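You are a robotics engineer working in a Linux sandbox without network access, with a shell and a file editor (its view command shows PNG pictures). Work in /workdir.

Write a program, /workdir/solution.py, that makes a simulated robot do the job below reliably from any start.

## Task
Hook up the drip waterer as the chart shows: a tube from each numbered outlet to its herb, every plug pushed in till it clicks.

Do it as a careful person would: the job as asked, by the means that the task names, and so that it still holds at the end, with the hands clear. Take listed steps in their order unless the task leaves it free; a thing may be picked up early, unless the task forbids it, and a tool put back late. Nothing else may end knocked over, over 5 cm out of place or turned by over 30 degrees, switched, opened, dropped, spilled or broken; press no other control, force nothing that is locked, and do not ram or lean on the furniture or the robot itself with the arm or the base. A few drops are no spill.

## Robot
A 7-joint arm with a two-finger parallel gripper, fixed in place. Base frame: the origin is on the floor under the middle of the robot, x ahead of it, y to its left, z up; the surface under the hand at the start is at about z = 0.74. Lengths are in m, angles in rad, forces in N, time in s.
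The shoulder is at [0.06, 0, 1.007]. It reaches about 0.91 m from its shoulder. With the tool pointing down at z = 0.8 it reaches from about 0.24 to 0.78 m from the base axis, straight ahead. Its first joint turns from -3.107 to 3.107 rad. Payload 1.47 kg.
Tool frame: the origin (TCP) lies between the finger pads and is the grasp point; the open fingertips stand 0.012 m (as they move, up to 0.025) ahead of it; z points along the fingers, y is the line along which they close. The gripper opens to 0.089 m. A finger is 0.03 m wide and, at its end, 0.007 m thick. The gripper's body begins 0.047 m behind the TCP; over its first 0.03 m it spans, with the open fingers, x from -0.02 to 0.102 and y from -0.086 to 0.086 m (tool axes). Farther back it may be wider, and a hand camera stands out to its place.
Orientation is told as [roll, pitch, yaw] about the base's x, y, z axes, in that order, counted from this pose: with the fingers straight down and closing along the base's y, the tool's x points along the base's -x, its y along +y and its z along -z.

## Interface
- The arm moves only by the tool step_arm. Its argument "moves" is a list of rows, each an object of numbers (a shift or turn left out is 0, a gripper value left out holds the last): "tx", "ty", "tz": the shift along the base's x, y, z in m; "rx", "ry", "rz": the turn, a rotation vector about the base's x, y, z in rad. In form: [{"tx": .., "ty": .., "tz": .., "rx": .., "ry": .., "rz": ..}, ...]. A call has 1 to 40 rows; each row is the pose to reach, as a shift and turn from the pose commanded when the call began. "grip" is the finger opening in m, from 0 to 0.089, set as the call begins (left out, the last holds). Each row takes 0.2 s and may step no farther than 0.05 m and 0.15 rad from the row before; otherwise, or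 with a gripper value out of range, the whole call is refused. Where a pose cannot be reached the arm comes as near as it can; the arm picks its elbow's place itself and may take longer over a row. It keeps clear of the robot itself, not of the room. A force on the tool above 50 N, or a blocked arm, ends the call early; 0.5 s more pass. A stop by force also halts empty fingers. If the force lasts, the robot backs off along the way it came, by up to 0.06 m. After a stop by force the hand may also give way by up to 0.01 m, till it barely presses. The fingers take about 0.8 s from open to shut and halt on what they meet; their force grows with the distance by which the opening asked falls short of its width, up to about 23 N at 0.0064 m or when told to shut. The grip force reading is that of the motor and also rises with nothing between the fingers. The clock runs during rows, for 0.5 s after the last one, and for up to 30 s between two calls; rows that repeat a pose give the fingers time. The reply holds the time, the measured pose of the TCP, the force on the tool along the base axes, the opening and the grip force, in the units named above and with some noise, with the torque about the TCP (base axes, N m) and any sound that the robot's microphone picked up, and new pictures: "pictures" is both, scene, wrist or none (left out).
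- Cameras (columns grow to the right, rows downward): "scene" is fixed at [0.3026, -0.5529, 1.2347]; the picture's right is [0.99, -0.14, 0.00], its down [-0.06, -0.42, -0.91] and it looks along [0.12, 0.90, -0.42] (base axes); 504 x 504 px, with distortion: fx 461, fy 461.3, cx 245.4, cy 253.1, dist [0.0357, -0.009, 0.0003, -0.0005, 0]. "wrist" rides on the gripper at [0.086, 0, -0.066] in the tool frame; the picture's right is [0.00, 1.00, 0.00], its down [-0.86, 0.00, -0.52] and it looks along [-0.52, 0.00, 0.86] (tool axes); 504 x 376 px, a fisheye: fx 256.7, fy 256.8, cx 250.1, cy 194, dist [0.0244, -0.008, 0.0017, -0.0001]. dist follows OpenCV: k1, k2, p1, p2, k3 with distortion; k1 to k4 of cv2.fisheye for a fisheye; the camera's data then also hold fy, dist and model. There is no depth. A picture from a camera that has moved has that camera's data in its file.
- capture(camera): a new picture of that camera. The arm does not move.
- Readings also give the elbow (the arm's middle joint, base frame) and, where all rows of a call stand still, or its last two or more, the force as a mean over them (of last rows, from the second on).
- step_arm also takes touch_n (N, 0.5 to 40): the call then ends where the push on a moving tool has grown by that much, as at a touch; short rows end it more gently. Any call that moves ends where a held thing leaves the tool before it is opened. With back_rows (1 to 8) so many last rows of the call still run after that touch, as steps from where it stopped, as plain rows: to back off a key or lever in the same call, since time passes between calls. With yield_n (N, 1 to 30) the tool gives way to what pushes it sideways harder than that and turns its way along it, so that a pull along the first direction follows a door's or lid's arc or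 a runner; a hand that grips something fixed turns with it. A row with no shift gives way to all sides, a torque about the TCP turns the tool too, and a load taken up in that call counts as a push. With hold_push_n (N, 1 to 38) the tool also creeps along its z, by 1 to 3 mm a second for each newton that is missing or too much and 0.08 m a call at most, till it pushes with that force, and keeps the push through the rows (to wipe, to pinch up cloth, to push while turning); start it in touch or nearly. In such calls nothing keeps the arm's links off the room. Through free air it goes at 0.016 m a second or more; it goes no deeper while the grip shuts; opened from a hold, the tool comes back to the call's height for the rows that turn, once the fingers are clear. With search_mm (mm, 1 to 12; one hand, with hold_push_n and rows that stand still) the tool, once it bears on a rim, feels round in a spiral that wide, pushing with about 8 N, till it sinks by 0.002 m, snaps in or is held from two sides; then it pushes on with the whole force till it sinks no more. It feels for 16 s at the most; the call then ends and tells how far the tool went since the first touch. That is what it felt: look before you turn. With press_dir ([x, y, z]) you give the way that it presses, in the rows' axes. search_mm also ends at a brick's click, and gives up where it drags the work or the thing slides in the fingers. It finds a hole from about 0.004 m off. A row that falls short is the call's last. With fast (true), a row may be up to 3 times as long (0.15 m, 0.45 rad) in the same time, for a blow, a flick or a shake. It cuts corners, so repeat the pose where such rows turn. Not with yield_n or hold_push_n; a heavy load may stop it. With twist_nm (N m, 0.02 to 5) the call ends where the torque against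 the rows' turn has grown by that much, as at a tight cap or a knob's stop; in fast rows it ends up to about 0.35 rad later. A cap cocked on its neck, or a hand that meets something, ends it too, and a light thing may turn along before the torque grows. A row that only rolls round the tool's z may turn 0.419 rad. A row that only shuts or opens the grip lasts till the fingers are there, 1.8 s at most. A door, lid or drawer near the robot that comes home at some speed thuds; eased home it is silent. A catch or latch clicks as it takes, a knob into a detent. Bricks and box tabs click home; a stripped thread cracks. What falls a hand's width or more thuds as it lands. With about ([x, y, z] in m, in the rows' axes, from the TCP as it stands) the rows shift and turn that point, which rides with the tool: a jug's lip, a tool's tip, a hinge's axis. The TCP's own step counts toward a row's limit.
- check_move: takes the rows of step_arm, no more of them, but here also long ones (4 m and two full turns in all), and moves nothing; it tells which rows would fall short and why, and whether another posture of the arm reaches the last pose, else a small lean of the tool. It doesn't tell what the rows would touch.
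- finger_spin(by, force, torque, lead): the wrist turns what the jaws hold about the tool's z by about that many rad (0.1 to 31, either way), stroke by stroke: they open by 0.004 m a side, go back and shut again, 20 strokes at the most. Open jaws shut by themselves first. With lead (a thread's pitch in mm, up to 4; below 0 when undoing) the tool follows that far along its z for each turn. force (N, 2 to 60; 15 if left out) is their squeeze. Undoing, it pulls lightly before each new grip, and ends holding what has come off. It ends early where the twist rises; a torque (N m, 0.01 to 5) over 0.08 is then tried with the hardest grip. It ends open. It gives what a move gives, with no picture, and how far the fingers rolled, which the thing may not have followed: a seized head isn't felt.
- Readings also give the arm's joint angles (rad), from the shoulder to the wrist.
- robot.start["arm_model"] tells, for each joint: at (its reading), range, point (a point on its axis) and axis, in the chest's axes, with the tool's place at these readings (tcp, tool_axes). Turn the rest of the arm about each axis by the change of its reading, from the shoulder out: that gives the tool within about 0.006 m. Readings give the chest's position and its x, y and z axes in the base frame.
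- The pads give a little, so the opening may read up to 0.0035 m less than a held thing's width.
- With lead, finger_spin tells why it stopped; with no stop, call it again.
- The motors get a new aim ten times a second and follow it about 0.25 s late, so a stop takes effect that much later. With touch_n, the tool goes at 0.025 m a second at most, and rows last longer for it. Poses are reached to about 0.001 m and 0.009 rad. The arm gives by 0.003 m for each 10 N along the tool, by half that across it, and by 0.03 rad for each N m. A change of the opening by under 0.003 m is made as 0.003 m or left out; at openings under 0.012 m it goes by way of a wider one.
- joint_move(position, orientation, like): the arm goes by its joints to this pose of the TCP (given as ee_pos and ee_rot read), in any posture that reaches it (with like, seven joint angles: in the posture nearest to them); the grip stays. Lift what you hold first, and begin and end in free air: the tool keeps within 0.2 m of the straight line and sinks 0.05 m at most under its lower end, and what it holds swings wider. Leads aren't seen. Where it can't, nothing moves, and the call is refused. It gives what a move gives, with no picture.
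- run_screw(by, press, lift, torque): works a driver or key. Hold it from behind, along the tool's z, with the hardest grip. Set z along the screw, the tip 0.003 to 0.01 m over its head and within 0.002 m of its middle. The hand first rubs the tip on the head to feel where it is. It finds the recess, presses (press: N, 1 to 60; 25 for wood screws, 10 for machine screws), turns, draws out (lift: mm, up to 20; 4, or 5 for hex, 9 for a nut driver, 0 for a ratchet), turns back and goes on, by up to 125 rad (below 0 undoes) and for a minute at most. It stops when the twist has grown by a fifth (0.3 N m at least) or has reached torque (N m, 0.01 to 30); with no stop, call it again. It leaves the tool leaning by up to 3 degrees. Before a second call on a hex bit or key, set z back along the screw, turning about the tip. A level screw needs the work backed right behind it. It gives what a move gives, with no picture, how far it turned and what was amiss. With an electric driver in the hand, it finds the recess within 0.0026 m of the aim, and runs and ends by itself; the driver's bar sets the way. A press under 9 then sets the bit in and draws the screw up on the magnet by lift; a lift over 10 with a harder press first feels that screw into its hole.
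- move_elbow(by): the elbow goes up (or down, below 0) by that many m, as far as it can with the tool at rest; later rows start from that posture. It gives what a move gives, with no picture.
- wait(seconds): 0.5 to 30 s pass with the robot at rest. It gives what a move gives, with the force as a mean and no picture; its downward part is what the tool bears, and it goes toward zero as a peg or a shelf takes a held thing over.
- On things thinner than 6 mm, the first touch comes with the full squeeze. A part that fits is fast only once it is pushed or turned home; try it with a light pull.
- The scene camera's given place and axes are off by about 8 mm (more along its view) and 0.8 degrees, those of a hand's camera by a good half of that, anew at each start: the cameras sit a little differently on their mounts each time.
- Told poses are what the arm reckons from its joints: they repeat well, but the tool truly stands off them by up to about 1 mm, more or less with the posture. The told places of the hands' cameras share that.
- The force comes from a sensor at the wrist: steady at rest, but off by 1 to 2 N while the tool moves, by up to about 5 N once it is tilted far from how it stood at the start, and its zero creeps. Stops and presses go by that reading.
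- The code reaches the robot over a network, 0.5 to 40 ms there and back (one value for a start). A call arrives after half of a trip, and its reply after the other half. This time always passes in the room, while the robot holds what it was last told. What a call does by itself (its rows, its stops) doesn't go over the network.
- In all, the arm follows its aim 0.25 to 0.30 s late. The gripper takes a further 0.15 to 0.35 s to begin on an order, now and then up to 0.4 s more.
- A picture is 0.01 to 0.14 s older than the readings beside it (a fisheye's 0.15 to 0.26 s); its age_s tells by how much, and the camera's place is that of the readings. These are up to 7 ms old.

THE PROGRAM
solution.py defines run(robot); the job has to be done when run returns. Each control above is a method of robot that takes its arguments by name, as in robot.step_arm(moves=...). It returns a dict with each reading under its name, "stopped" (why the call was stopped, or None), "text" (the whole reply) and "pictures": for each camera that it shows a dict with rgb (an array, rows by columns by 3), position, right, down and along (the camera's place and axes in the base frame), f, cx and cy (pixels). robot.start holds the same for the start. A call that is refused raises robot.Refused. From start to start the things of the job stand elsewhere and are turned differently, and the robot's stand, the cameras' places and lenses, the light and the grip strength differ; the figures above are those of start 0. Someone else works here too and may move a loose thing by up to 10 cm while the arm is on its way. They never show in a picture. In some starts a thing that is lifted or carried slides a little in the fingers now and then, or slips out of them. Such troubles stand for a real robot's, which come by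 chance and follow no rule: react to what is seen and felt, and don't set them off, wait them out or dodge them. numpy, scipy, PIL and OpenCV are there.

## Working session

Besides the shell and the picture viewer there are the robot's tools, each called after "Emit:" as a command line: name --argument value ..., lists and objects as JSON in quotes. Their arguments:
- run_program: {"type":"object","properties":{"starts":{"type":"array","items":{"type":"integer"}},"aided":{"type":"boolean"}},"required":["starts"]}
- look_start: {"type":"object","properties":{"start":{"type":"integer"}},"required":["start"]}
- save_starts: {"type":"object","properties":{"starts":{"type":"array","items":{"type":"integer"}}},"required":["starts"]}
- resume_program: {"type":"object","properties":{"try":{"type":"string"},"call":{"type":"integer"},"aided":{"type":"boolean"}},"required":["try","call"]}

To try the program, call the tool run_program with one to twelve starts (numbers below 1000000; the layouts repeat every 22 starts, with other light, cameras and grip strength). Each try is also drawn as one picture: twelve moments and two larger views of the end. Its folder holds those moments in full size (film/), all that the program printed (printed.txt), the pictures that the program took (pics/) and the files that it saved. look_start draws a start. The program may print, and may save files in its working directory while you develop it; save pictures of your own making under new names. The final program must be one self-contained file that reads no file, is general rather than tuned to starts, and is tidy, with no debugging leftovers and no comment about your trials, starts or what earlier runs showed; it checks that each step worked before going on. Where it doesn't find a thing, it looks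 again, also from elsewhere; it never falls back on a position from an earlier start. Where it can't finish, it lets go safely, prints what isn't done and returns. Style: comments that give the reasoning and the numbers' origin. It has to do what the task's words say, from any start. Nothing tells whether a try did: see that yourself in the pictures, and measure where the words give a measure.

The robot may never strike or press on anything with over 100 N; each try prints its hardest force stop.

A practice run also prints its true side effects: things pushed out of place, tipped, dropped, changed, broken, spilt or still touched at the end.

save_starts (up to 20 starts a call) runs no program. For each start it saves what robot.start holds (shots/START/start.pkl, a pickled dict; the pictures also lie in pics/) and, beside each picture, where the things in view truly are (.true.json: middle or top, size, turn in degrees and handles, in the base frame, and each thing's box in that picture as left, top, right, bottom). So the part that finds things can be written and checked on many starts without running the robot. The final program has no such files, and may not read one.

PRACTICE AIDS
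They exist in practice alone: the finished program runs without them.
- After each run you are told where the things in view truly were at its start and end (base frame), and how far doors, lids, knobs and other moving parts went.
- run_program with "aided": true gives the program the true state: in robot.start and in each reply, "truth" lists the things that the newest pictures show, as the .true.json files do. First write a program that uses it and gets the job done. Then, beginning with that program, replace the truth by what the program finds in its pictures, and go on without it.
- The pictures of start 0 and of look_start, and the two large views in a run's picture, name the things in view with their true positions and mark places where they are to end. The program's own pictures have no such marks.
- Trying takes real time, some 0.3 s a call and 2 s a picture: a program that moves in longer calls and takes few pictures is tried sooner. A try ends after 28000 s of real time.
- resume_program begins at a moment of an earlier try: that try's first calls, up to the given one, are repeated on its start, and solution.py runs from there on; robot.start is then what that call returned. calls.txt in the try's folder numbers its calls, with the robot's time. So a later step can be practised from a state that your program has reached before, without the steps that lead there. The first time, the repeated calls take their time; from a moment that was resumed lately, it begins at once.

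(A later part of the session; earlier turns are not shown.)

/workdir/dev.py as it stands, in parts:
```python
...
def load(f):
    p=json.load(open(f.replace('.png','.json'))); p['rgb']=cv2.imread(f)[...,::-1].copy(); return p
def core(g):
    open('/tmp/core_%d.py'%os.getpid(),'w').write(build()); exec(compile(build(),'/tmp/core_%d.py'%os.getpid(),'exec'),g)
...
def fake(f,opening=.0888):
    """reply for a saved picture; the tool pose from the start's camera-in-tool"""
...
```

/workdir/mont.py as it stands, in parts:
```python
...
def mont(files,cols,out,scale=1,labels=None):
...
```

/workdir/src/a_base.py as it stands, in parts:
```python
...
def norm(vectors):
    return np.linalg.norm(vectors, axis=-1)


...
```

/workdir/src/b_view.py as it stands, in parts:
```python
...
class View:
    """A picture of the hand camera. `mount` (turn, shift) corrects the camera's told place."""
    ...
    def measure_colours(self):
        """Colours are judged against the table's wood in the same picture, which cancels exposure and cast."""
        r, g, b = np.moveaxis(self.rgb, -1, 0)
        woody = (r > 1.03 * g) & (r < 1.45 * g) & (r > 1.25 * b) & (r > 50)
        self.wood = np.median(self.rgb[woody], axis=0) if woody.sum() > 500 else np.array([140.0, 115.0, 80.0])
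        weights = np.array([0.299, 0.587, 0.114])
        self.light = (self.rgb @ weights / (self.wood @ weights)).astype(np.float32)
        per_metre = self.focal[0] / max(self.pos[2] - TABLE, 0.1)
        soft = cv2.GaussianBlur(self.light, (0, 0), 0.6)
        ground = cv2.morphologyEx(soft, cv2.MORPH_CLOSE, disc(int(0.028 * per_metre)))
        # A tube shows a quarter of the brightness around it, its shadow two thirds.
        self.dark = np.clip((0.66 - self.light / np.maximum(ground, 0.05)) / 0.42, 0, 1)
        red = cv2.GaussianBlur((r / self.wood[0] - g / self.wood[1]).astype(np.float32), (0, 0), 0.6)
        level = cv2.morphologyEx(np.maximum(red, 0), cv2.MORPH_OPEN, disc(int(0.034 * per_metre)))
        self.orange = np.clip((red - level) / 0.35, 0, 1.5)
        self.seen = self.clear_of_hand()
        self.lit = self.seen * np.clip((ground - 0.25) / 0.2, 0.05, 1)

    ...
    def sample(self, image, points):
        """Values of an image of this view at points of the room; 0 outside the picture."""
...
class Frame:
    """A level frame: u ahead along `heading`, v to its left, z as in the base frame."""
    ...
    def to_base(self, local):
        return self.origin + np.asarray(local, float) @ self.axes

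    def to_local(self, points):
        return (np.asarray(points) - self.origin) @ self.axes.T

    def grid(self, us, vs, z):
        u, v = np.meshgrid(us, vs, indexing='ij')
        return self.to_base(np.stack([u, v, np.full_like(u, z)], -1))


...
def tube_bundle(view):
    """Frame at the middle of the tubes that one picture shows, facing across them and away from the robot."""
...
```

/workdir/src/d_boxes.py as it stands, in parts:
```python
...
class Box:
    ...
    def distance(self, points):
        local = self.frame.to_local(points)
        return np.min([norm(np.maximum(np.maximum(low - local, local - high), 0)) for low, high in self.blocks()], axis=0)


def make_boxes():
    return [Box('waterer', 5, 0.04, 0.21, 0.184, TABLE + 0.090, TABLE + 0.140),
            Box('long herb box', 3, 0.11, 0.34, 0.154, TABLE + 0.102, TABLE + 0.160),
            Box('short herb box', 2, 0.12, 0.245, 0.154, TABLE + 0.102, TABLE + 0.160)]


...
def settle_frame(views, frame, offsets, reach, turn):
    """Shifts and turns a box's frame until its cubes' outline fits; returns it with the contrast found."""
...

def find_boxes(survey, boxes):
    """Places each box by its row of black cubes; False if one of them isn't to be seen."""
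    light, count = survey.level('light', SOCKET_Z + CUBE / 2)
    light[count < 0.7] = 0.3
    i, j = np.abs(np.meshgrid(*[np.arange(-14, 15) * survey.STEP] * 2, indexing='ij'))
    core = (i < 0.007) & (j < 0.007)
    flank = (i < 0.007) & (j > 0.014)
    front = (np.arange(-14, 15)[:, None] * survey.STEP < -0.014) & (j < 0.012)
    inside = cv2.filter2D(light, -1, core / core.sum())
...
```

```bash
cd /workdir; cat src/e_tubes.py t6.py; cat mont.py
```

```text
# ---------------------------------------------------------------- tubes

class Tracer:
    """Follows tubes through a block of space in which each cell tells how far the views agree on 'dark line'."""
    LAYER = 0.004
    LAYERS = 26
    STEPS = 70
    FLOOR = TABLE + TUBE_R

    def __init__(self, survey, boxes):
        self.survey = survey
        self.cost = np.empty((self.LAYERS,) + survey.SHAPE, np.float32)
        cells = survey.point(np.moveaxis(np.indices(survey.SHAPE), 0, -1), 0.0)
        solid = np.zeros(survey.SHAPE, bool)
        for box in boxes:
            u, v, _ = np.moveaxis(box.frame.to_local(cells), -1, 0)
            solid |= (u > CUBE - 0.002) & (u < box.depth) & (np.abs(v) < box.width / 2)
        for k in range(self.LAYERS):
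            doubt, count = survey.level('no_tube', self.FLOOR + k * self.LAYER)
            # Where no view can tell, a tube is neither likely nor ruled out.
            self.cost[k] = np.sqrt((doubt * count + 0.3 * 0.3) / (count + 0.3))
            self.cost[k][solid] = 1.0

    def cost_at(self, points):
        cell = self.survey.cell(points)
        layer = (points[..., 2] - self.FLOOR) / self.LAYER
        return ndimage.map_coordinates(self.cost, [layer, cell[..., 0], cell[..., 1]], order=1, mode='nearest')

    def follow(self, start, targets):
        """Beam search from a plug's rear; for each target plug the cheapest path of about one tube's length."""
        stride = TUBE_LENGTH / self.STEPS
        turns, tilts = (a.ravel() * DEG for a in np.meshgrid([0, 6, -6, 13, -13, 22, -22], [0, 9, -9]))
        bending = 0.5 * (turns / (22 * DEG)) ** 2 + 0.12 * (tilts / (9 * DEG)) ** 2
        pos = at_height(start.rear, max(start.rear[2], self.FLOOR))[None]
        yaw, pitch, cost = np.array([start.heading + np.pi]), np.array([-start.pitch]), np.zeros(1)
        ends = np.array([at_height(t.rear, max(t.rear[2], self.FLOOR)) for t in targets])
        history, arrivals = [(pos, None)], {}
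        for step in range(1, self.STEPS + 6):
            parent = np.repeat(np.arange(len(pos)), len(turns))
            yaw, pitch = (yaw[:, None] + turns).ravel(), (pitch[:, None] + tilts).ravel()
            way = np.c_[np.cos(yaw) * np.cos(pitch), np.sin(yaw) * np.cos(pitch), np.sin(pitch)]
            new = pos[parent] + stride * way
            pitch[new[:, 2] < self.FLOOR] = 0.0
            new[:, 2] = np.maximum(new[:, 2], self.FLOOR)
            doubt = (self.cost_at(new) + self.cost_at((new + pos[parent]) / 2)) / 2
            cost = cost[parent] + np.tile(bending, len(pos)) + doubt + 2 * doubt ** 2 + 2 * (new[:, 2] - self.FLOOR)
            # Of paths that reach the same spot in the same direction only the cheapest goes on.
            order = np.argsort(cost)
            order = order[cost[order] < cost.min() + 22]
            key = np.round(np.c_[new[order] / [0.0035, 0.0035, 0.008], yaw[order] / 0.25]).astype(np.int64)
            first = np.unique(key @ [10 ** 9, 10 ** 6, 10 ** 3, 1], return_index=True)[1]
            keep = order[np.sort(first)[:700]]
            pos, yaw, pitch, cost = new[keep], yaw[keep], pitch[keep], cost[keep]
            history.append((pos, parent[keep]))
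            if step >= self.STEPS - 6:
                for k, target in enumerate(targets):
                    gap = ends[k] - pos
                    left = gap @ ahead(target.heading)
                    total = (cost * self.STEPS / step + (gap @ left_of(target.heading) / 0.002) ** 2 + (gap[:, 2] / 0.006) ** 2
                             + (wrap(yaw - target.heading) / 0.35) ** 2 + 99 * (np.abs(left) > 0.6 * stride)
                             + ((step * stride + left - TUBE_LENGTH) / 0.007) ** 2)
                    best = total.argmin()
                    if total[best] < arrivals.get(k, (np.inf,))[0]:
                        arrivals[k] = (total[best], step, best, step * stride + left[best])
        results = []
        for k in range(len(targets)):
            total, step, index, length = arrivals[k]
            path = []
            for points, parent in history[step::-1]:
                path.append(points[index])
                index = None if parent is None else parent[index]
            results.append((min(total, 200.0), np.array(path[::-1]), length))
        return results


def pairings(items):
    if not items:
        yield []
    for k in range(1, len(items)):
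        for rest in pairings(items[1:k] + items[k + 1:]):
            yield [(items[0], items[k])] + rest


def link_plugs(tracer, plugs, bias=lambda a, b: 0.0):
    """Pairs the plugs up by their tubes, and turns each the right way round. Returns the pairings, best first."""
    ends = []
    for k, plug in enumerate(plugs):
        options = [plug] if plug.socket else [plug, plug.reversed()]
        # The tube's end is the one where the dark goes on beyond the length of a stem.
        doubts = [tracer.cost_at(p.rear - np.array([0.008, 0.012, 0.016])[:, None] * p.axis).mean() for p in options]
        ends += [(k, p) for p, doubt in zip(options, doubts) if doubt < min(doubts) + 0.3]
    found = [tracer.follow(end, [p for _, p in ends]) for _, end in ends]
    links = {}
    for a, b in itertools.combinations(range(len(ends)), 2):
        (there, path, length), (back, back_path, _) = found[a][b], found[b][a]
        cost = min(there, back) + min(abs(there - back), 8) / 2 + bias(plugs[ends[a][0]], plugs[ends[b][0]])
        if cost < links.get((ends[a][0], ends[b][0]), (np.inf,))[0]:
            links[ends[a][0], ends[b][0]] = (cost, ends[a][1], ends[b][1], path if there <= back else back_path[::-1], length)
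    ranked = sorted((sum(links[pair][0] for pair in pairing), pairing) for pairing in pairings(list(range(len(plugs)))))
    for pair in ranked[0][1]:
        cost, first, second, path, length = links[pair]
        for k, end, mate, points in ((pair[0], first, pair[1], path), (pair[1], second, pair[0], path[::-1])):
            plugs[k].heading, plugs[k].pitch, plugs[k].mate, plugs[k].tube = end.heading, end.pitch, plugs[mate], points
            plugs[k].cost, plugs[k].length = cost, length
    return ranked
from dev import *
import time
core(globals())
out=[]
for d in sorted(glob.glob('runs/01[34]_start*')):
    s=int(d.split('start')[1]); fs=sorted(glob.glob(d+'/pics/*wrist.png')); t0=time.time()
    m=pickle.load(open(d+'/mount.pkl','rb')); V=[View(fake(f),m) for f in fs[:12]]; F=tube_bundle(V[1]); F=Frame(F.to_base([.14,0,0]),F.heading)
    S=Survey(V[2:10],F); B=make_boxes(); ok=find_boxes(S,B); t1=time.time()
    P=find_plugs(S,most=14); t2=time.time()
    T=Tracer(S,B); R=link_plugs(T,P)
    print(s,ok,[b.quality for b in B],len(P),[round(p.cost) for p in P if p.mate in P[P.index(p):]],[round(p.length*1e3) for p in P if p.mate in P[P.index(p):]],'margin %.0f'%(R[1][0]-R[0][0]),'t %.1f %.1f %.1f'%(t1-t0,t2-t1,time.time()-t2))
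    if s==22: print([(k.mouth[:2].round(4).tolist()) for b in B for k in b.sockets])
    if s in(25,27,31,34,36,38,40,42): out.append(draw(S,B,P))
mont(out,2,'v/a.png',1.25)
import sys,cv2,numpy as np
def mont(files,cols,out,scale=1,labels=None):
    ims=[cv2.imread(f) if isinstance(f,str) else f for f in files]
    ims=[cv2.resize(i,None,fx=scale,fy=scale,interpolation=cv2.INTER_CUBIC if scale>1 else cv2.INTER_AREA) for i in ims]
    h=max(i.shape[0] for i in ims);w=max(i.shape[1] for i in ims)
    rows=(len(ims)+cols-1)//cols
    M=np.zeros((rows*h,cols*w,3),np.uint8)
    for k,i in enumerate(ims):
        i=i.copy()
        if labels: cv2.putText(i,str(labels[k]),(3,14),0,0.5,(255,0,255),1)
        M[k//cols*h:k//cols*h+i.shape[0],k%cols*w:k%cols*w+i.shape[1]]=i
    cv2.imwrite(out,M)
if __name__=='__main__':
    mont(sys.argv[4:],int(sys.argv[2]),sys.argv[1],float(sys.argv[3]),[f.split('/')[-1] for f in sys.argv[4:]])
```

View /workdir/start0/pics/000_scene.png

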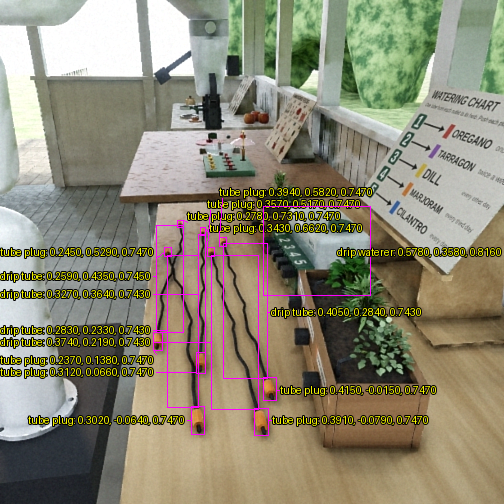

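```bash
cd /workdir; python mont.py v/a.png 3 1.0 $(ls runs/013_start22/pics/*wrist.png | sed -n '1,10p;12,13p'); ls runs/013_start22 runs/013_start22/pics; cat shots/0/pics/000_scene.true.json | head -c 3500
```

```text
runs/013_start22:
P.pkl
calls.txt
film
film.png
mount.pkl
pics
printed.txt
solution.py

runs/013_start22/pics:
000_scene.json
000_scene.png
000_wrist.json
000_wrist.png
002_wrist.json
002_wrist.png
004_wrist.json
004_wrist.png
005_wrist.json
005_wrist.png
006_wrist.json
006_wrist.png
008_wrist.json
008_wrist.png
009_wrist.json
009_wrist.png
010_wrist.json
010_wrist.png
012_wrist.json
012_wrist.png
013_wrist.json
013_wrist.png
014_wrist.json
014_wrist.png
017_wrist.json
017_wrist.png
019_wrist.json
019_wrist.png
{"time_s": 0.0, "things": [{"name": "drip tube", "centre": [0.283, 0.233, 0.743], "corners": [[0.248, 0.507, 0.747], [0.301, -0.043, 0.747], [0.301, -0.043, 0.747], [0.248, 0.507, 0.747]], "top_z": 0.747, "box": [167, 255, 198, 407]}, {"name": "tube plug", "centre": [0.245, 0.529, 0.747], "size": [0.015, 0.015, 0.047], "yaw": 9.0, "tilt": 90, "foot_top_z": [0.74, 0.755], "box": [164, 247, 171, 256]}, {"name": "tube plug", "centre": [0.302, -0.064, 0.747], "size": [0.015, 0.015, 0.047], "yaw": -176.0, "tilt": 90, "foot_top_z": [0.74, 0.755], "box": [191, 406, 204, 434]}, {"name": "drip tube", "centre": [0.259, 0.435, 0.745], "corners": [[0.237, 0.159, 0.747], [0.237, 0.159, 0.747], [0.279, 0.71, 0.747], [0.279, 0.71, 0.747]], "top_z": 0.749, "box": [156, 225, 183, 332]}, {"name": "tube plug", "centre": [0.278, 0.731, 0.747], "size": [0.015, 0.015, 0.047], "yaw": 3.0, "tilt": 90, "foot_top_z": [0.738, 0.756], "box": [177, 220, 183, 227]}, {"name": "tube plug", "centre": [0.237, 0.138, 0.747], "size": [0.015, 0.015, 0.047], "yaw": -180.0, "tilt": 90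, "foot_top_z": [0.738, 0.756], "box": [153, 332, 162, 350]}, {"name": "drip tube", "centre": [0.327, 0.364, 0.743], "corners": [[0.313, 0.088, 0.747], [0.313, 0.088, 0.747], [0.342, 0.641, 0.747], [0.342, 0.641, 0.747]], "top_z": 0.747, "box": [198, 234, 205, 352]}, {"name": "tube plug", "centre": [0.343, 0.662, 0.747], "size": [0.015, 0.015, 0.047], "yaw": -3.0, "tilt": 90, "foot_top_z": [0.74, 0.755], "box": [200, 227, 205, 235]}, {"name": "tube plug", "centre": [0.312, 0.066, 0.747], "size": [0.015, 0.015, 0.047], "yaw": 177.0, "tilt": 90, "foot_top_z": [0.74, 0.755], "box": [196, 352, 205, 373]}, {"name": "drip tube", "centre": [0.374, 0.219, 0.743], "corners": [[0.358, 0.495, 0.747], [0.39, -0.058, 0.747], [0.39, -0.058, 0.747], [0.358, 0.495, 0.747]], "top_z": 0.747, "box": [211, 255, 258, 409]}, {"name": "tube plug", "centre": [0.357, 0.517, 0.747], "size": [0.015, 0.015, 0.047], "yaw": 3.0, "tilt": 90, "foot_top_z": [0.74, 0.755], "box": [207, 247, 214, 256]}, {"name": "tube plug", "centre": [0.391, -0.079, 0.747], "size": [0.015, 0.015, 0.047], "yaw": -176.0, "tilt": 90, "foot_top_z": [0.74, 0.755], "box": [254, 408, 268, 435]}, {"name": "drip tube", "centre": [0.405, 0.284, 0.743], "corners": [[0.395, 0.561, 0.747], [0.415, 0.007, 0.747], [0.415, 0.007, 0.747], [0.395, 0.561, 0.747]], "top_z": 0.747, "box": [223, 243, 267, 378]}, {"name": "tube plug", "centre": [0.394, 0.582, 0.747], "size": [0.015, 0.015, 0.047], "yaw": 2.0, "tilt": 90, "foot_top_z": [0.74, 0.755], "box": [219, 237, 226, 246]}, {"name": "tube plug", "centre": [0.415, -0.015, 0.747], "size": [0.015, 0.015, 0.047], "yaw": -177.0, "tilt": 90, "foot_top_z": [0.74, 0.755], "box": [263, 377, 276, 400]}, {"name": "drip waterer", "centre": [0.578, 0.358, 0.816], "size": [0.21, 0.184, 0.152], "yaw": -86.0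, "tilt": 0, "foot_top_z": [0.74, 0.892], "box": [263, 206, 370, 295]}]}
```

View /workdir/v/a.png

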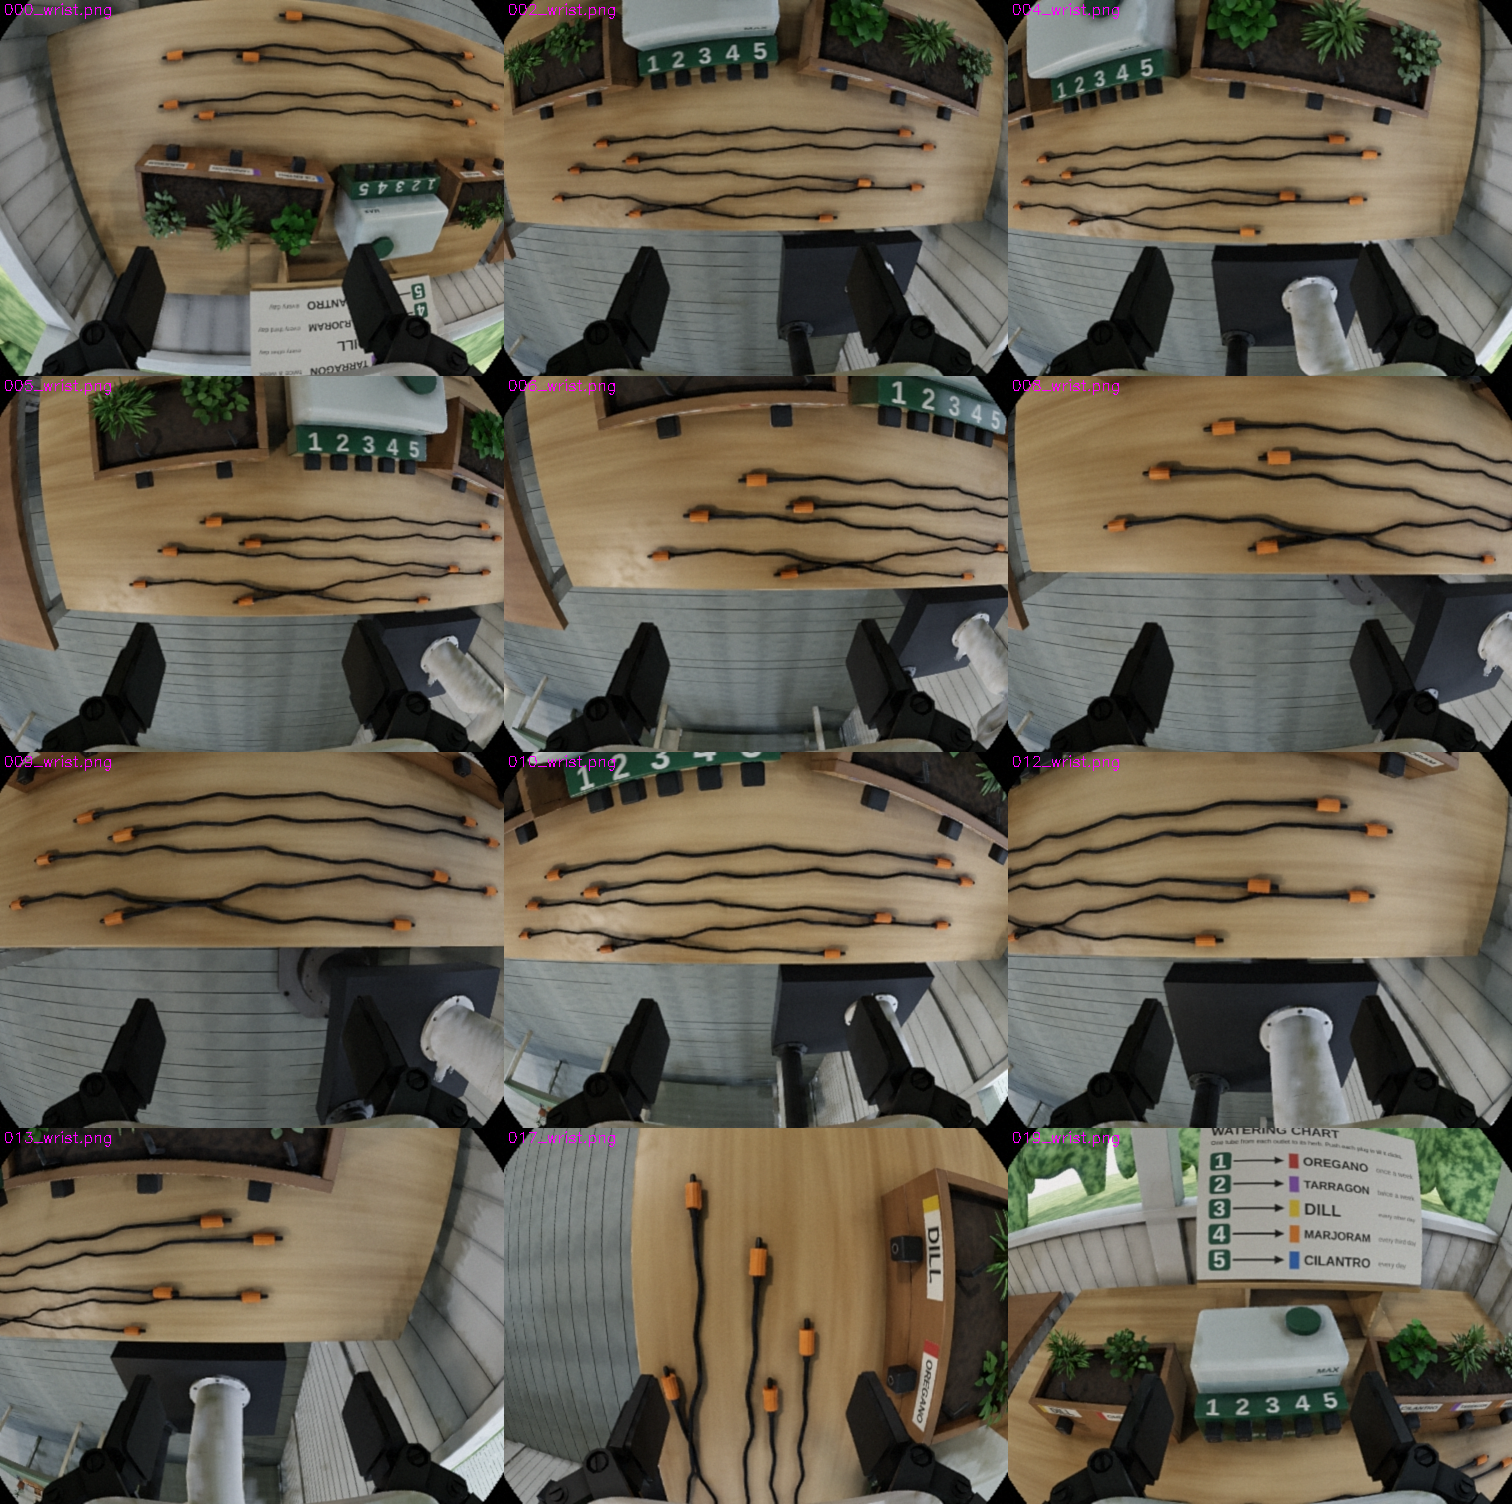

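```bash
cd /workdir; python - <<'E'
s=open('src/d_boxes.py').read()
i=s.index('def find_boxes')
s=s[:i]+'''def find_boxes(views, frame, boxes):
    """Places each box by its row of black cubes, within 40 degrees of `frame`; False if one isn't to be seen."""
    step, turns = 0.002, np.arange(-40, 41, 2) * DEG
    us, vs = np.arange(-200, 201) * step, np.arange(-380, 381) * step
    points = frame.grid(us, vs, SOCKET_Z + CUBE / 2)
    # At the height of the cubes' tops, only what stands that high is dark in every view.
    seen = np.array([view.sample(view.seen, points) > 0.9 for view in views])
    light = np.array([view.sample(cv2.GaussianBlur(view.light, (0, 0), 0.7), points) for view in views])
    light = np.where(seen.any(0), np.minimum((light * seen).max(0), 0.8), 0.4).astype(np.float32)
    cubes = []
    for turn in turns:
        turned = cv2.warpAffine(light, cv2.getRotationMatrix2D((380, 200), -turn / DEG, 1), light.shape[::-1],
                                flags=cv2.INTER_LINEAR | cv2.WARP_INVERSE_MAP, borderValue=0.4)
        inside, flank, front = (cv2.blur(turned, size) for size in ((7, 7), (3, 5), (7, 3)))
        around = np.min([np.roll(flank, (-1, 8), (0, 1)), np.roll(flank, (-1, -8), (0, 1)), np.roll(front, 8, 0)], axis=0)
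        cubes.append(ndimage.maximum_filter(np.clip(around - inside - np.maximum(inside - 0.3, 0), -0.1, 0.4), 2))
    cubes, found = np.array(cubes), []
    for box in boxes:
        row = np.array([np.roll(cubes, -int(round(offset / step)), 2) for offset in box.offsets])
        score = row.mean(0) + row.min(0)
        best = np.argwhere(score > max(0.12, 0.3 * score.max()))
        tried = []
        for k, i, j in best[np.argsort(-score[tuple(best.T)])]:
            guess = Frame(Frame(frame.origin, frame.heading + turns[k]).to_base([us[i] - CUBE / 2, vs[j], 0]),
                          frame.heading + turns[k])
            centres = guess.to_base([[CUBE / 2, v, SOCKET_Z] for v in box.offsets])
            if (all(other.distance(centres).min() > 0.012 for other in found)
                    and all(norm(guess.origin - f.origin) > 0.015 for f, _ in tried)):
                settled, contrast = settle_frame(views, guess, box.offsets, 0.006, 4 * DEG)
                tried.append((settled, contrast + score[k, i, j]))
            if len(tried) == 3:
                break
        settled, quality = max(tried, key=lambda t: t[1], default=(None, 0))
        box.quality = [round(float(t[1]), 2) for t in tried]
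        if quality < 0.4:
            return False
        box.frame = settled
        found.append(box)
    return True
'''
open('src/d_boxes.py','w').write(s)
E
cat > t7.py <<'E'
from dev import *
import time
core(globals())
out=[]
for d in sorted(glob.glob('runs/01[34]_start*')):
    s=int(d.split('start')[1]); fs=sorted(glob.glob(d+'/pics/*wrist.png')); t0=time.time()
    m=pickle.load(open(d+'/mount.pkl','rb')); V=[View(fake(f),m) for f in fs[:4]]; F=tube_bundle(V[1]); F=Frame(F.to_base([.14,0,0]),F.heading)
    B=make_boxes(); t0=time.time(); ok=find_boxes(V[1:4],F,B); t1=time.time()
    w=[t for c in('scene','wrist') for t in json.load(open(f'shots/{s}/pics/000_{c}.true.json'))['things'] if t['name']=='drip waterer']
    e=(B[0].frame.to_local(w[0]['centre'])[:2].round(4).tolist(),round(B[0].frame.heading/DEG-w[0]['yaw']-90,1)) if w and B[0].frame else None
    print(s,ok,[getattr(b,'quality',0) for b in B],e,[(B[0].frame.to_local(b.frame.origin)[:2].round(3).tolist(),round((b.frame.heading-B[0].frame.heading)/DEG)) for b in B[1:] if b.frame],'%.1f'%(t1-t0))
E
python t7.py
```

```text
22 True [[0.97, 0.56, 0.49], [0.51, 0.45, 0.4], [1.04, 0.78, 0.73]] None [([0.041, -0.293], 3), ([-0.016, 0.263], 2)] 1.6
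23 True [[1.07], [0.34, 0.52, 0.39], [0.76, 0.73, 0.69]] ([0.093, -0.002], np.float64(-0.4)) [([0.006, -0.291], 6), ([0.173, 0.202], -25)] 0.9
24 True [[0.92, 0.4], [0.42, 0.58, 0.32], [0.85, 0.87, 0.85]] None [([0.006, -0.296], 0), ([-0.049, 0.134], 6)] 1.3
25 False [[0.73, 0.45], [0.27, 0.15], 0] ([0.091, 0.0001], np.float64(-0.2)) [] 0.8
26 True [[0.98], [0.48, 0.63, 0.74], [0.82, 0.85, 0.8]] None [([-0.009, -0.307], -2), ([0.113, 0.232], -5)] 1.2
27 True [[0.78, 0.53, 0.48], [0.76, 0.59, 0.35], [0.92, 0.9, 0.85]] None [([0.017, -0.305], 4), ([-0.005, 0.246], -8)] 1.4
28 True [[1.03], [0.45, 0.34, 0.29], [0.57, 0.51, 0.54]] None [([0.028, -0.318], 8), ([0.157, 0.184], -10)] 1.1
29 False [[0.74], [0.37, 0.33, 0.29], 0] None [] 1.3
30 True [[0.99], [0.47, 0.46, 0.4], [0.85, 0.85, 0.86]] None [([0.089, -0.282], 14), ([0.062, 0.245], -8)] 1.1
31 True [[0.53, 0.51, 0.2], [0.32, 0.69, 0.28], [0.77, 0.77, 0.74]] None [([-0.037, -0.304], 1), ([0.142, 0.194], -12)] 1.6
32 True [[1.02], [0.67, 0.57, 0.36], [0.68, 0.69, 0.63]] None [([-0.025, -0.316], -3), ([0.104, 0.217], -7)] 1.2
33 True [[1.02], [0.46, 0.51, 0.27], [0.72, 0.75, 0.73]] None [([0.049, -0.307], 5), ([-0.061, 0.118], 25)] 1.1
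34 False [[0.71, 0.54], [0.34, 0.3, 0.24], 0] None [] 1.5
35 False [[0.69, 0.77, 0.51], [0.36, 0.21, 0.18], 0] None [] 1.1
36 False [[0.5, 0.37, 0.34], [0.33, 0.24, 0.24], 0] ([0.0869, 0.0021], np.float64(-2.0)) [] 1.5
37 False [[0.79], [0.27, 0.25, 0.19], 0] None [] 1.1
38 False [[0.39], 0, 0] None [] 0.5
39 False [[1.2, 0.45], [0.33, 0.31, 0.31], 0] None [] 1.0
40 False [[0.57], [0.23, 0.18, 0.2], 0] None [] 1.0
41 True [[0.92], [0.47, 0.42, 0.3], [0.74, 0.67, 0.67]] ([0.0904, -0.0025], np.float64(0.4)) [([0.115, -0.259], 9), ([-0.074, 0.133], 18)] 1.3
42 True [[1.09], [0.42, 0.36, 0.19], [0.68, 0.68, 0.69]] None [([0.076, -0.288], 5), ([0.081, 0.218], -6)] 1.0
43 False [[0.8, 0.5, 0.46], [0.33, 0.32, 0.29], 0] ([0.0914, -0.0019], np.float64(0.0)) [] 1.4
```

```bash
cd /workdir; cat > t8.py <<'E'
from dev import *
core(globals())
out=[]
for s in (22,23,25,36,38,40):
    d=glob.glob(f'runs/01[34]_start{s}')[0]; fs=sorted(glob.glob(d+'/pics/*wrist.png'))
    m=pickle.load(open(d+'/mount.pkl','rb')); V=[View(fake(f),m) for f in fs[:4]]; F=tube_bundle(V[1]); F=Frame(F.to_base([.14,0,0]),F.heading)
    B=make_boxes(); ok=find_boxes(V[1:4],F,B); views=V[1:4]
    step=.002; us, vs = np.arange(-100, 101) * step, np.arange(-380, 381) * step
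    points = F.grid(us, vs, SOCKET_Z + CUBE / 2)
    seen = np.array([view.sample(view.seen, points) > 0.9 for view in views])
    light = np.array([view.sample(cv2.GaussianBlur(view.light, (0, 0), 0.7), points) for view in views])
    light = np.where(seen.any(0), np.minimum((light * seen).max(0), 0.8), 0.4).astype(np.float32)
    M=cv2.cvtColor((light*318).astype(np.uint8),cv2.COLOR_GRAY2BGR)
    for b in B:
        if b.frame:
            for k in b.sockets:
                u,v,_=F.to_local(k.mouth); cv2.circle(M,(int(v/step+380),int(u/step+100)),1,(0,0,255),-1)
    out.append(M[::-1,::-1][:,80:-60].copy())
mont(out,2,'v/a.png',1.3)
E
python t8.py
```

```text
(no output)
```

View /workdir/v/a.png

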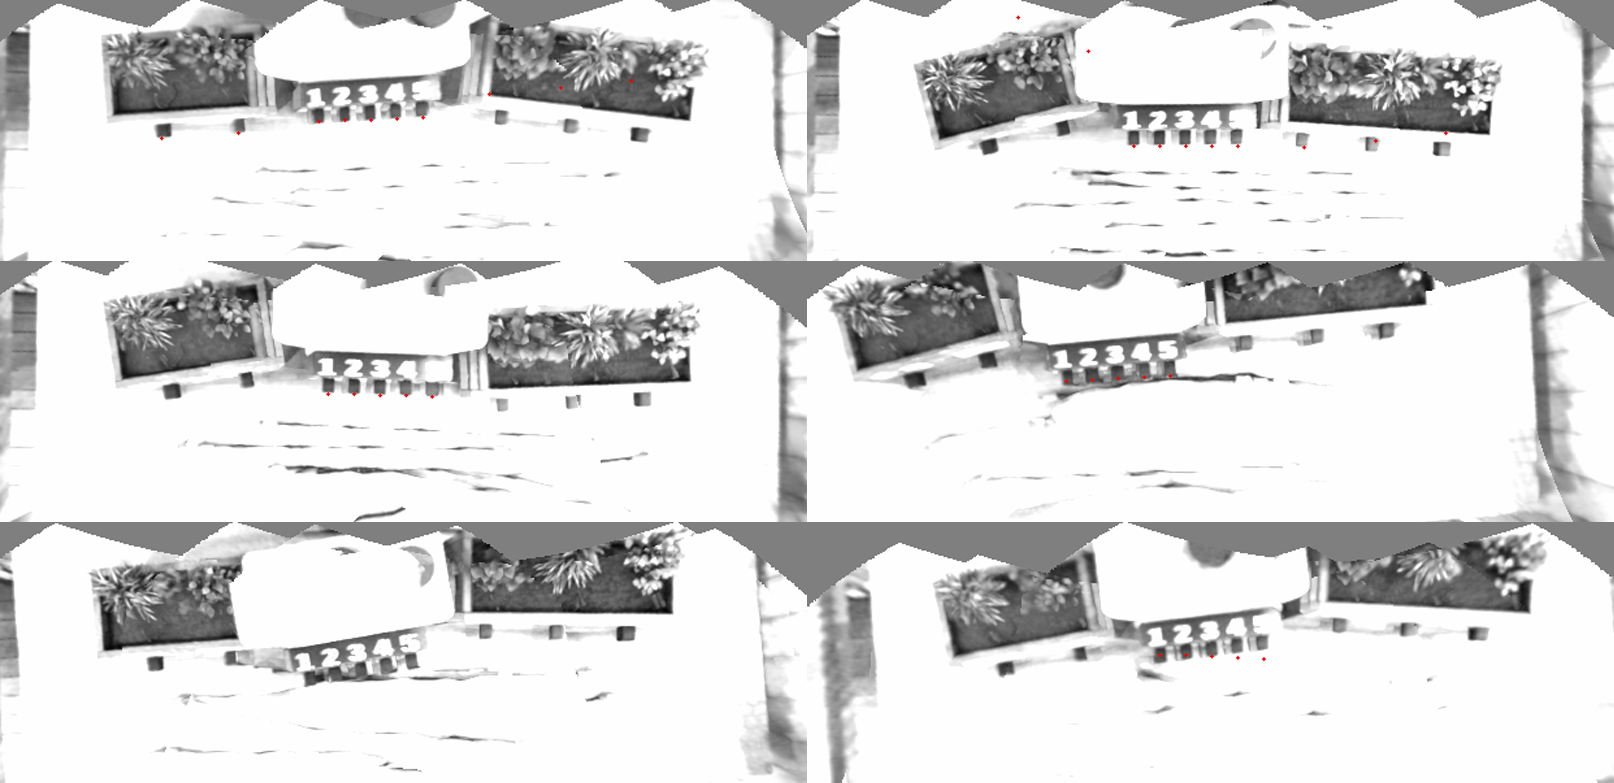

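```bash
cd /workdir; sed -i 's|(380, 200), -turn / DEG, 1)|(380, 200), turn / DEG, 1)|' src/d_boxes.py; python t7.py
```

```text
22 True [[1.02, 0.59], [0.88], [1.04, 0.54, 0.37]] None [([-0.041, -0.308], -11), ([-0.006, 0.264], 0)] 1.6
23 True [[1.07], [0.78], [1.17, 0.35, 0.38]] ([0.093, -0.002], np.float64(-0.4)) [([-0.012, -0.29], -4), ([0.002, 0.244], 14)] 1.2
24 True [[1.08, 0.55], [0.75], [1.27, 0.57, 0.37]] None [([-0.012, -0.295], -2), ([0.016, 0.255], 2)] 1.5
25 False [[0.73, 0.45], [], 0] ([0.091, 0.0004], np.float64(-0.4)) [] 0.8
26 True [[1.06], [0.88, 0.28, 0.29], [1.22]] None [([0.0, -0.307], 0), ([0.008, 0.253], 15)] 1.1
27 True [[0.95, 0.66, 0.44], [0.76, 0.29, 0.31], [1.26, 0.55, 0.35]] None [([-0.013, -0.304], -2), ([-0.031, 0.252], 5)] 1.6
28 True [[1.1], [0.69, 0.26], [1.0, 0.42, 0.37]] None [([0.025, -0.317], 3), ([0.014, 0.234], 23)] 1.1
29 True [[0.88], [0.7, 0.41, 0.32], [0.97, 0.45, 0.36]] None [([0.068, -0.3], 2), ([0.005, 0.25], 16)] 1.5
30 True [[0.99], [0.83], [1.19, 0.46, 0.52]] None [([0.005, -0.303], -4), ([-0.001, 0.25], 10)] 1.5
31 True [[0.74, 0.56, 0.28], [0.69], [1.05, 0.45, 0.49]] None [([-0.017, -0.306], 6), ([-0.006, 0.249], 13)] 1.1
32 True [[1.06], [0.86], [1.04, 0.45, 0.51]] None [([-0.025, -0.315], 0), ([0.024, 0.239], 10)] 1.5
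33 True [[1.02], [0.81], [1.01, 0.43, 0.39]] None [([0.035, -0.306], -3), ([0.018, 0.256], 13)] 1.0
34 True [[0.76, 0.55], [0.66, 0.32], [1.22, 0.37, 0.52]] None [([0.025, -0.304], -9), ([-0.043, 0.24], 6)] 1.7
35 True [[0.92], [0.58, 0.2], [1.12, 0.48, 0.36]] None [([0.013, -0.316], -3), ([-0.021, 0.255], 7)] 1.1
36 True [[0.53, 0.18, 0.18], [0.56, 0.32, 0.25], [0.66, 0.81, 0.31]] ([0.0897, -0.0011], np.float64(0.3)) [([0.029, -0.311], 0), ([0.027, 0.257], 10)] 1.7
37 True [[0.82], [0.61, 0.25, 0.24], [0.81, 0.44, 0.31]] None [([0.034, -0.305], -5), ([0.003, 0.254], 10)] 1.7
38 True [[0.54], [0.8, 0.25, 0.17], [1.03, 0.61, 0.34]] None [([0.008, -0.306], -10), ([0.058, 0.258], -5)] 1.1
39 True [[1.2], [0.66, 0.21, 0.25], [1.06, 0.46]] None [([0.0, -0.307], -8), ([0.041, 0.252], -3)] 1.5
40 True [[0.73], [0.49, 0.29, 0.28], [0.99, 0.48, 0.36]] None [([-0.006, -0.307], -10), ([0.014, 0.262], 4)] 1.6
41 True [[0.92], [0.83], [1.0, 0.58, 0.36]] ([0.0904, -0.0025], np.float64(0.4)) [([-0.012, -0.296], -9), ([0.0, 0.247], 22)] 1.1
42 True [[1.09], [0.7], [0.94, 0.61, 0.43]] None [([-0.002, -0.295], -8), ([0.016, 0.24], 6)] 1.1
43 True [[0.8, 0.59, 0.47], [0.62], [1.0, 0.62, 0.41]] ([0.0913, -0.0019], np.float64(0.0)) [([-0.023, -0.311], -1), ([0.034, 0.25], 1)] 1.2
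```

```bash
cd /workdir; python - <<'E'
s=open('src/b_view.py').read()
s=s.replace("""        per_metre = self.focal""","""        # Black plastic may shine, but it stays grey, while the wood keeps its colour in the shade.
        warmth = np.clip((r - b) / (self.wood[0] - self.wood[2]), 0, 0.8)
        self.tone = (0.5 * np.minimum(self.light, 0.8) + 0.5 * warmth).astype(np.float32)
        per_metre = self.focal""")
open('src/b_view.py','w').write(s)
s=open('src/d_boxes.py').read()
s=s.replace("cv2.GaussianBlur(view.light, (0, 0), 0.7)","cv2.GaussianBlur(view.tone, (0, 0), 0.5)")
open('src/d_boxes.py','w').write(s)
E
python t7.py; sed -i 's/cv2.GaussianBlur(view.light, (0, 0), 0.7)/cv2.GaussianBlur(view.tone, (0, 0), 0.5)/; s/(22,23,25,36,38,40)/(22,34,25,36,38,40)/' t8.py; python t8.py
```

```text
22 True [[1.17, 0.4, 0.29], [1.23], [1.18, 0.64]] None [([-0.041, -0.308], -11), ([-0.006, 0.264], 0)] 1.8
23 True [[1.24, 0.4], [1.13], [1.25, 0.53]] ([0.0929, -0.002], np.float64(-0.4)) [([-0.012, -0.29], -4), ([0.002, 0.244], 14)] 1.5
24 True [[1.26, 0.38], [1.11], [1.27, 0.56]] None [([-0.012, -0.296], -2), ([0.016, 0.255], 2)] 1.4
25 True [[1.2], [1.06], [1.28, 0.56]] ([0.0909, 0.0004], np.float64(-0.4)) [([-0.012, -0.301], 4), ([-0.006, 0.262], 11)] 1.6
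26 True [[1.24], [0.92], [1.22, 0.54]] None [([0.0, -0.307], 0), ([0.008, 0.253], 15)] 1.2
27 True [[1.18, 0.39], [1.19], [1.26, 0.49, 0.57]] None [([-0.013, -0.304], -2), ([-0.031, 0.252], 5)] 1.1
28 True [[1.18, 0.38], [1.11], [1.11, 0.48, 0.44]] None [([0.025, -0.317], 3), ([0.013, 0.234], 23)] 1.6
29 True [[1.17], [1.1, 0.39], [1.08, 0.46]] None [([0.067, -0.3], 2), ([0.005, 0.25], 17)] 1.6
30 True [[1.18, 0.38], [1.17], [1.19, 0.52]] None [([0.005, -0.303], -4), ([-0.002, 0.25], 10)] 1.2
31 True [[1.11, 0.35], [1.21], [1.14, 0.49]] None [([-0.017, -0.306], 6), ([-0.006, 0.249], 13)] 1.6
32 True [[1.21, 0.46], [1.16], [1.19, 0.5]] None [([-0.025, -0.316], 0), ([0.024, 0.239], 10)] 1.6
33 True [[1.21, 0.35], [1.04], [1.12, 0.46]] None [([0.034, -0.306], -3), ([0.018, 0.256], 13)] 1.2
34 True [[1.15, 0.6, 0.4], [1.13], [1.24, 0.57]] None [([0.026, -0.304], -9), ([-0.043, 0.24], 6)] 0.9
35 True [[1.14, 0.4, 0.37], [1.17], [1.18, 0.51]] None [([0.013, -0.317], -3), ([-0.021, 0.255], 7)] 1.4
36 True [[0.89, 0.41, 0.37], [1.16], [1.12, 0.56, 0.36]] ([0.0898, -0.0011], np.float64(0.5)) [([0.028, -0.311], 0), ([0.027, 0.257], 9)] 1.3
37 True [[1.14, 0.4, 0.37], [0.99, 0.3], [1.09, 0.45]] None [([0.034, -0.305], -5), ([0.003, 0.254], 9)] 1.9
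38 True [[0.78, 0.39, 0.22], [1.22], [1.17, 0.58, 0.4]] None [([0.008, -0.306], -10), ([0.058, 0.258], -5)] 1.8
39 True [[1.23], [0.92, 0.37], [1.2, 0.52]] None [([0.0, -0.307], -8), ([0.041, 0.252], -3)] 1.3
40 True [[1.07, 0.36], [0.85], [1.1, 0.49, 0.38]] None [([-0.006, -0.307], -10), ([0.014, 0.262], 4)] 1.3
41 True [[1.19], [1.17], [1.13, 0.48, 0.43]] ([0.0904, -0.0026], np.float64(0.4)) [([-0.012, -0.296], -9), ([0.0, 0.247], 22)] 1.5
42 True [[1.11, 0.39, 0.35], [1.12], [1.09, 0.59, 0.39]] None [([-0.002, -0.295], -8), ([0.016, 0.24], 6)] 1.6
43 True [[1.18], [0.97], [1.18, 0.52]] ([0.0912, -0.0019], np.float64(0.0)) [([-0.023, -0.311], -1), ([0.034, 0.25], 1)] 1.2
```

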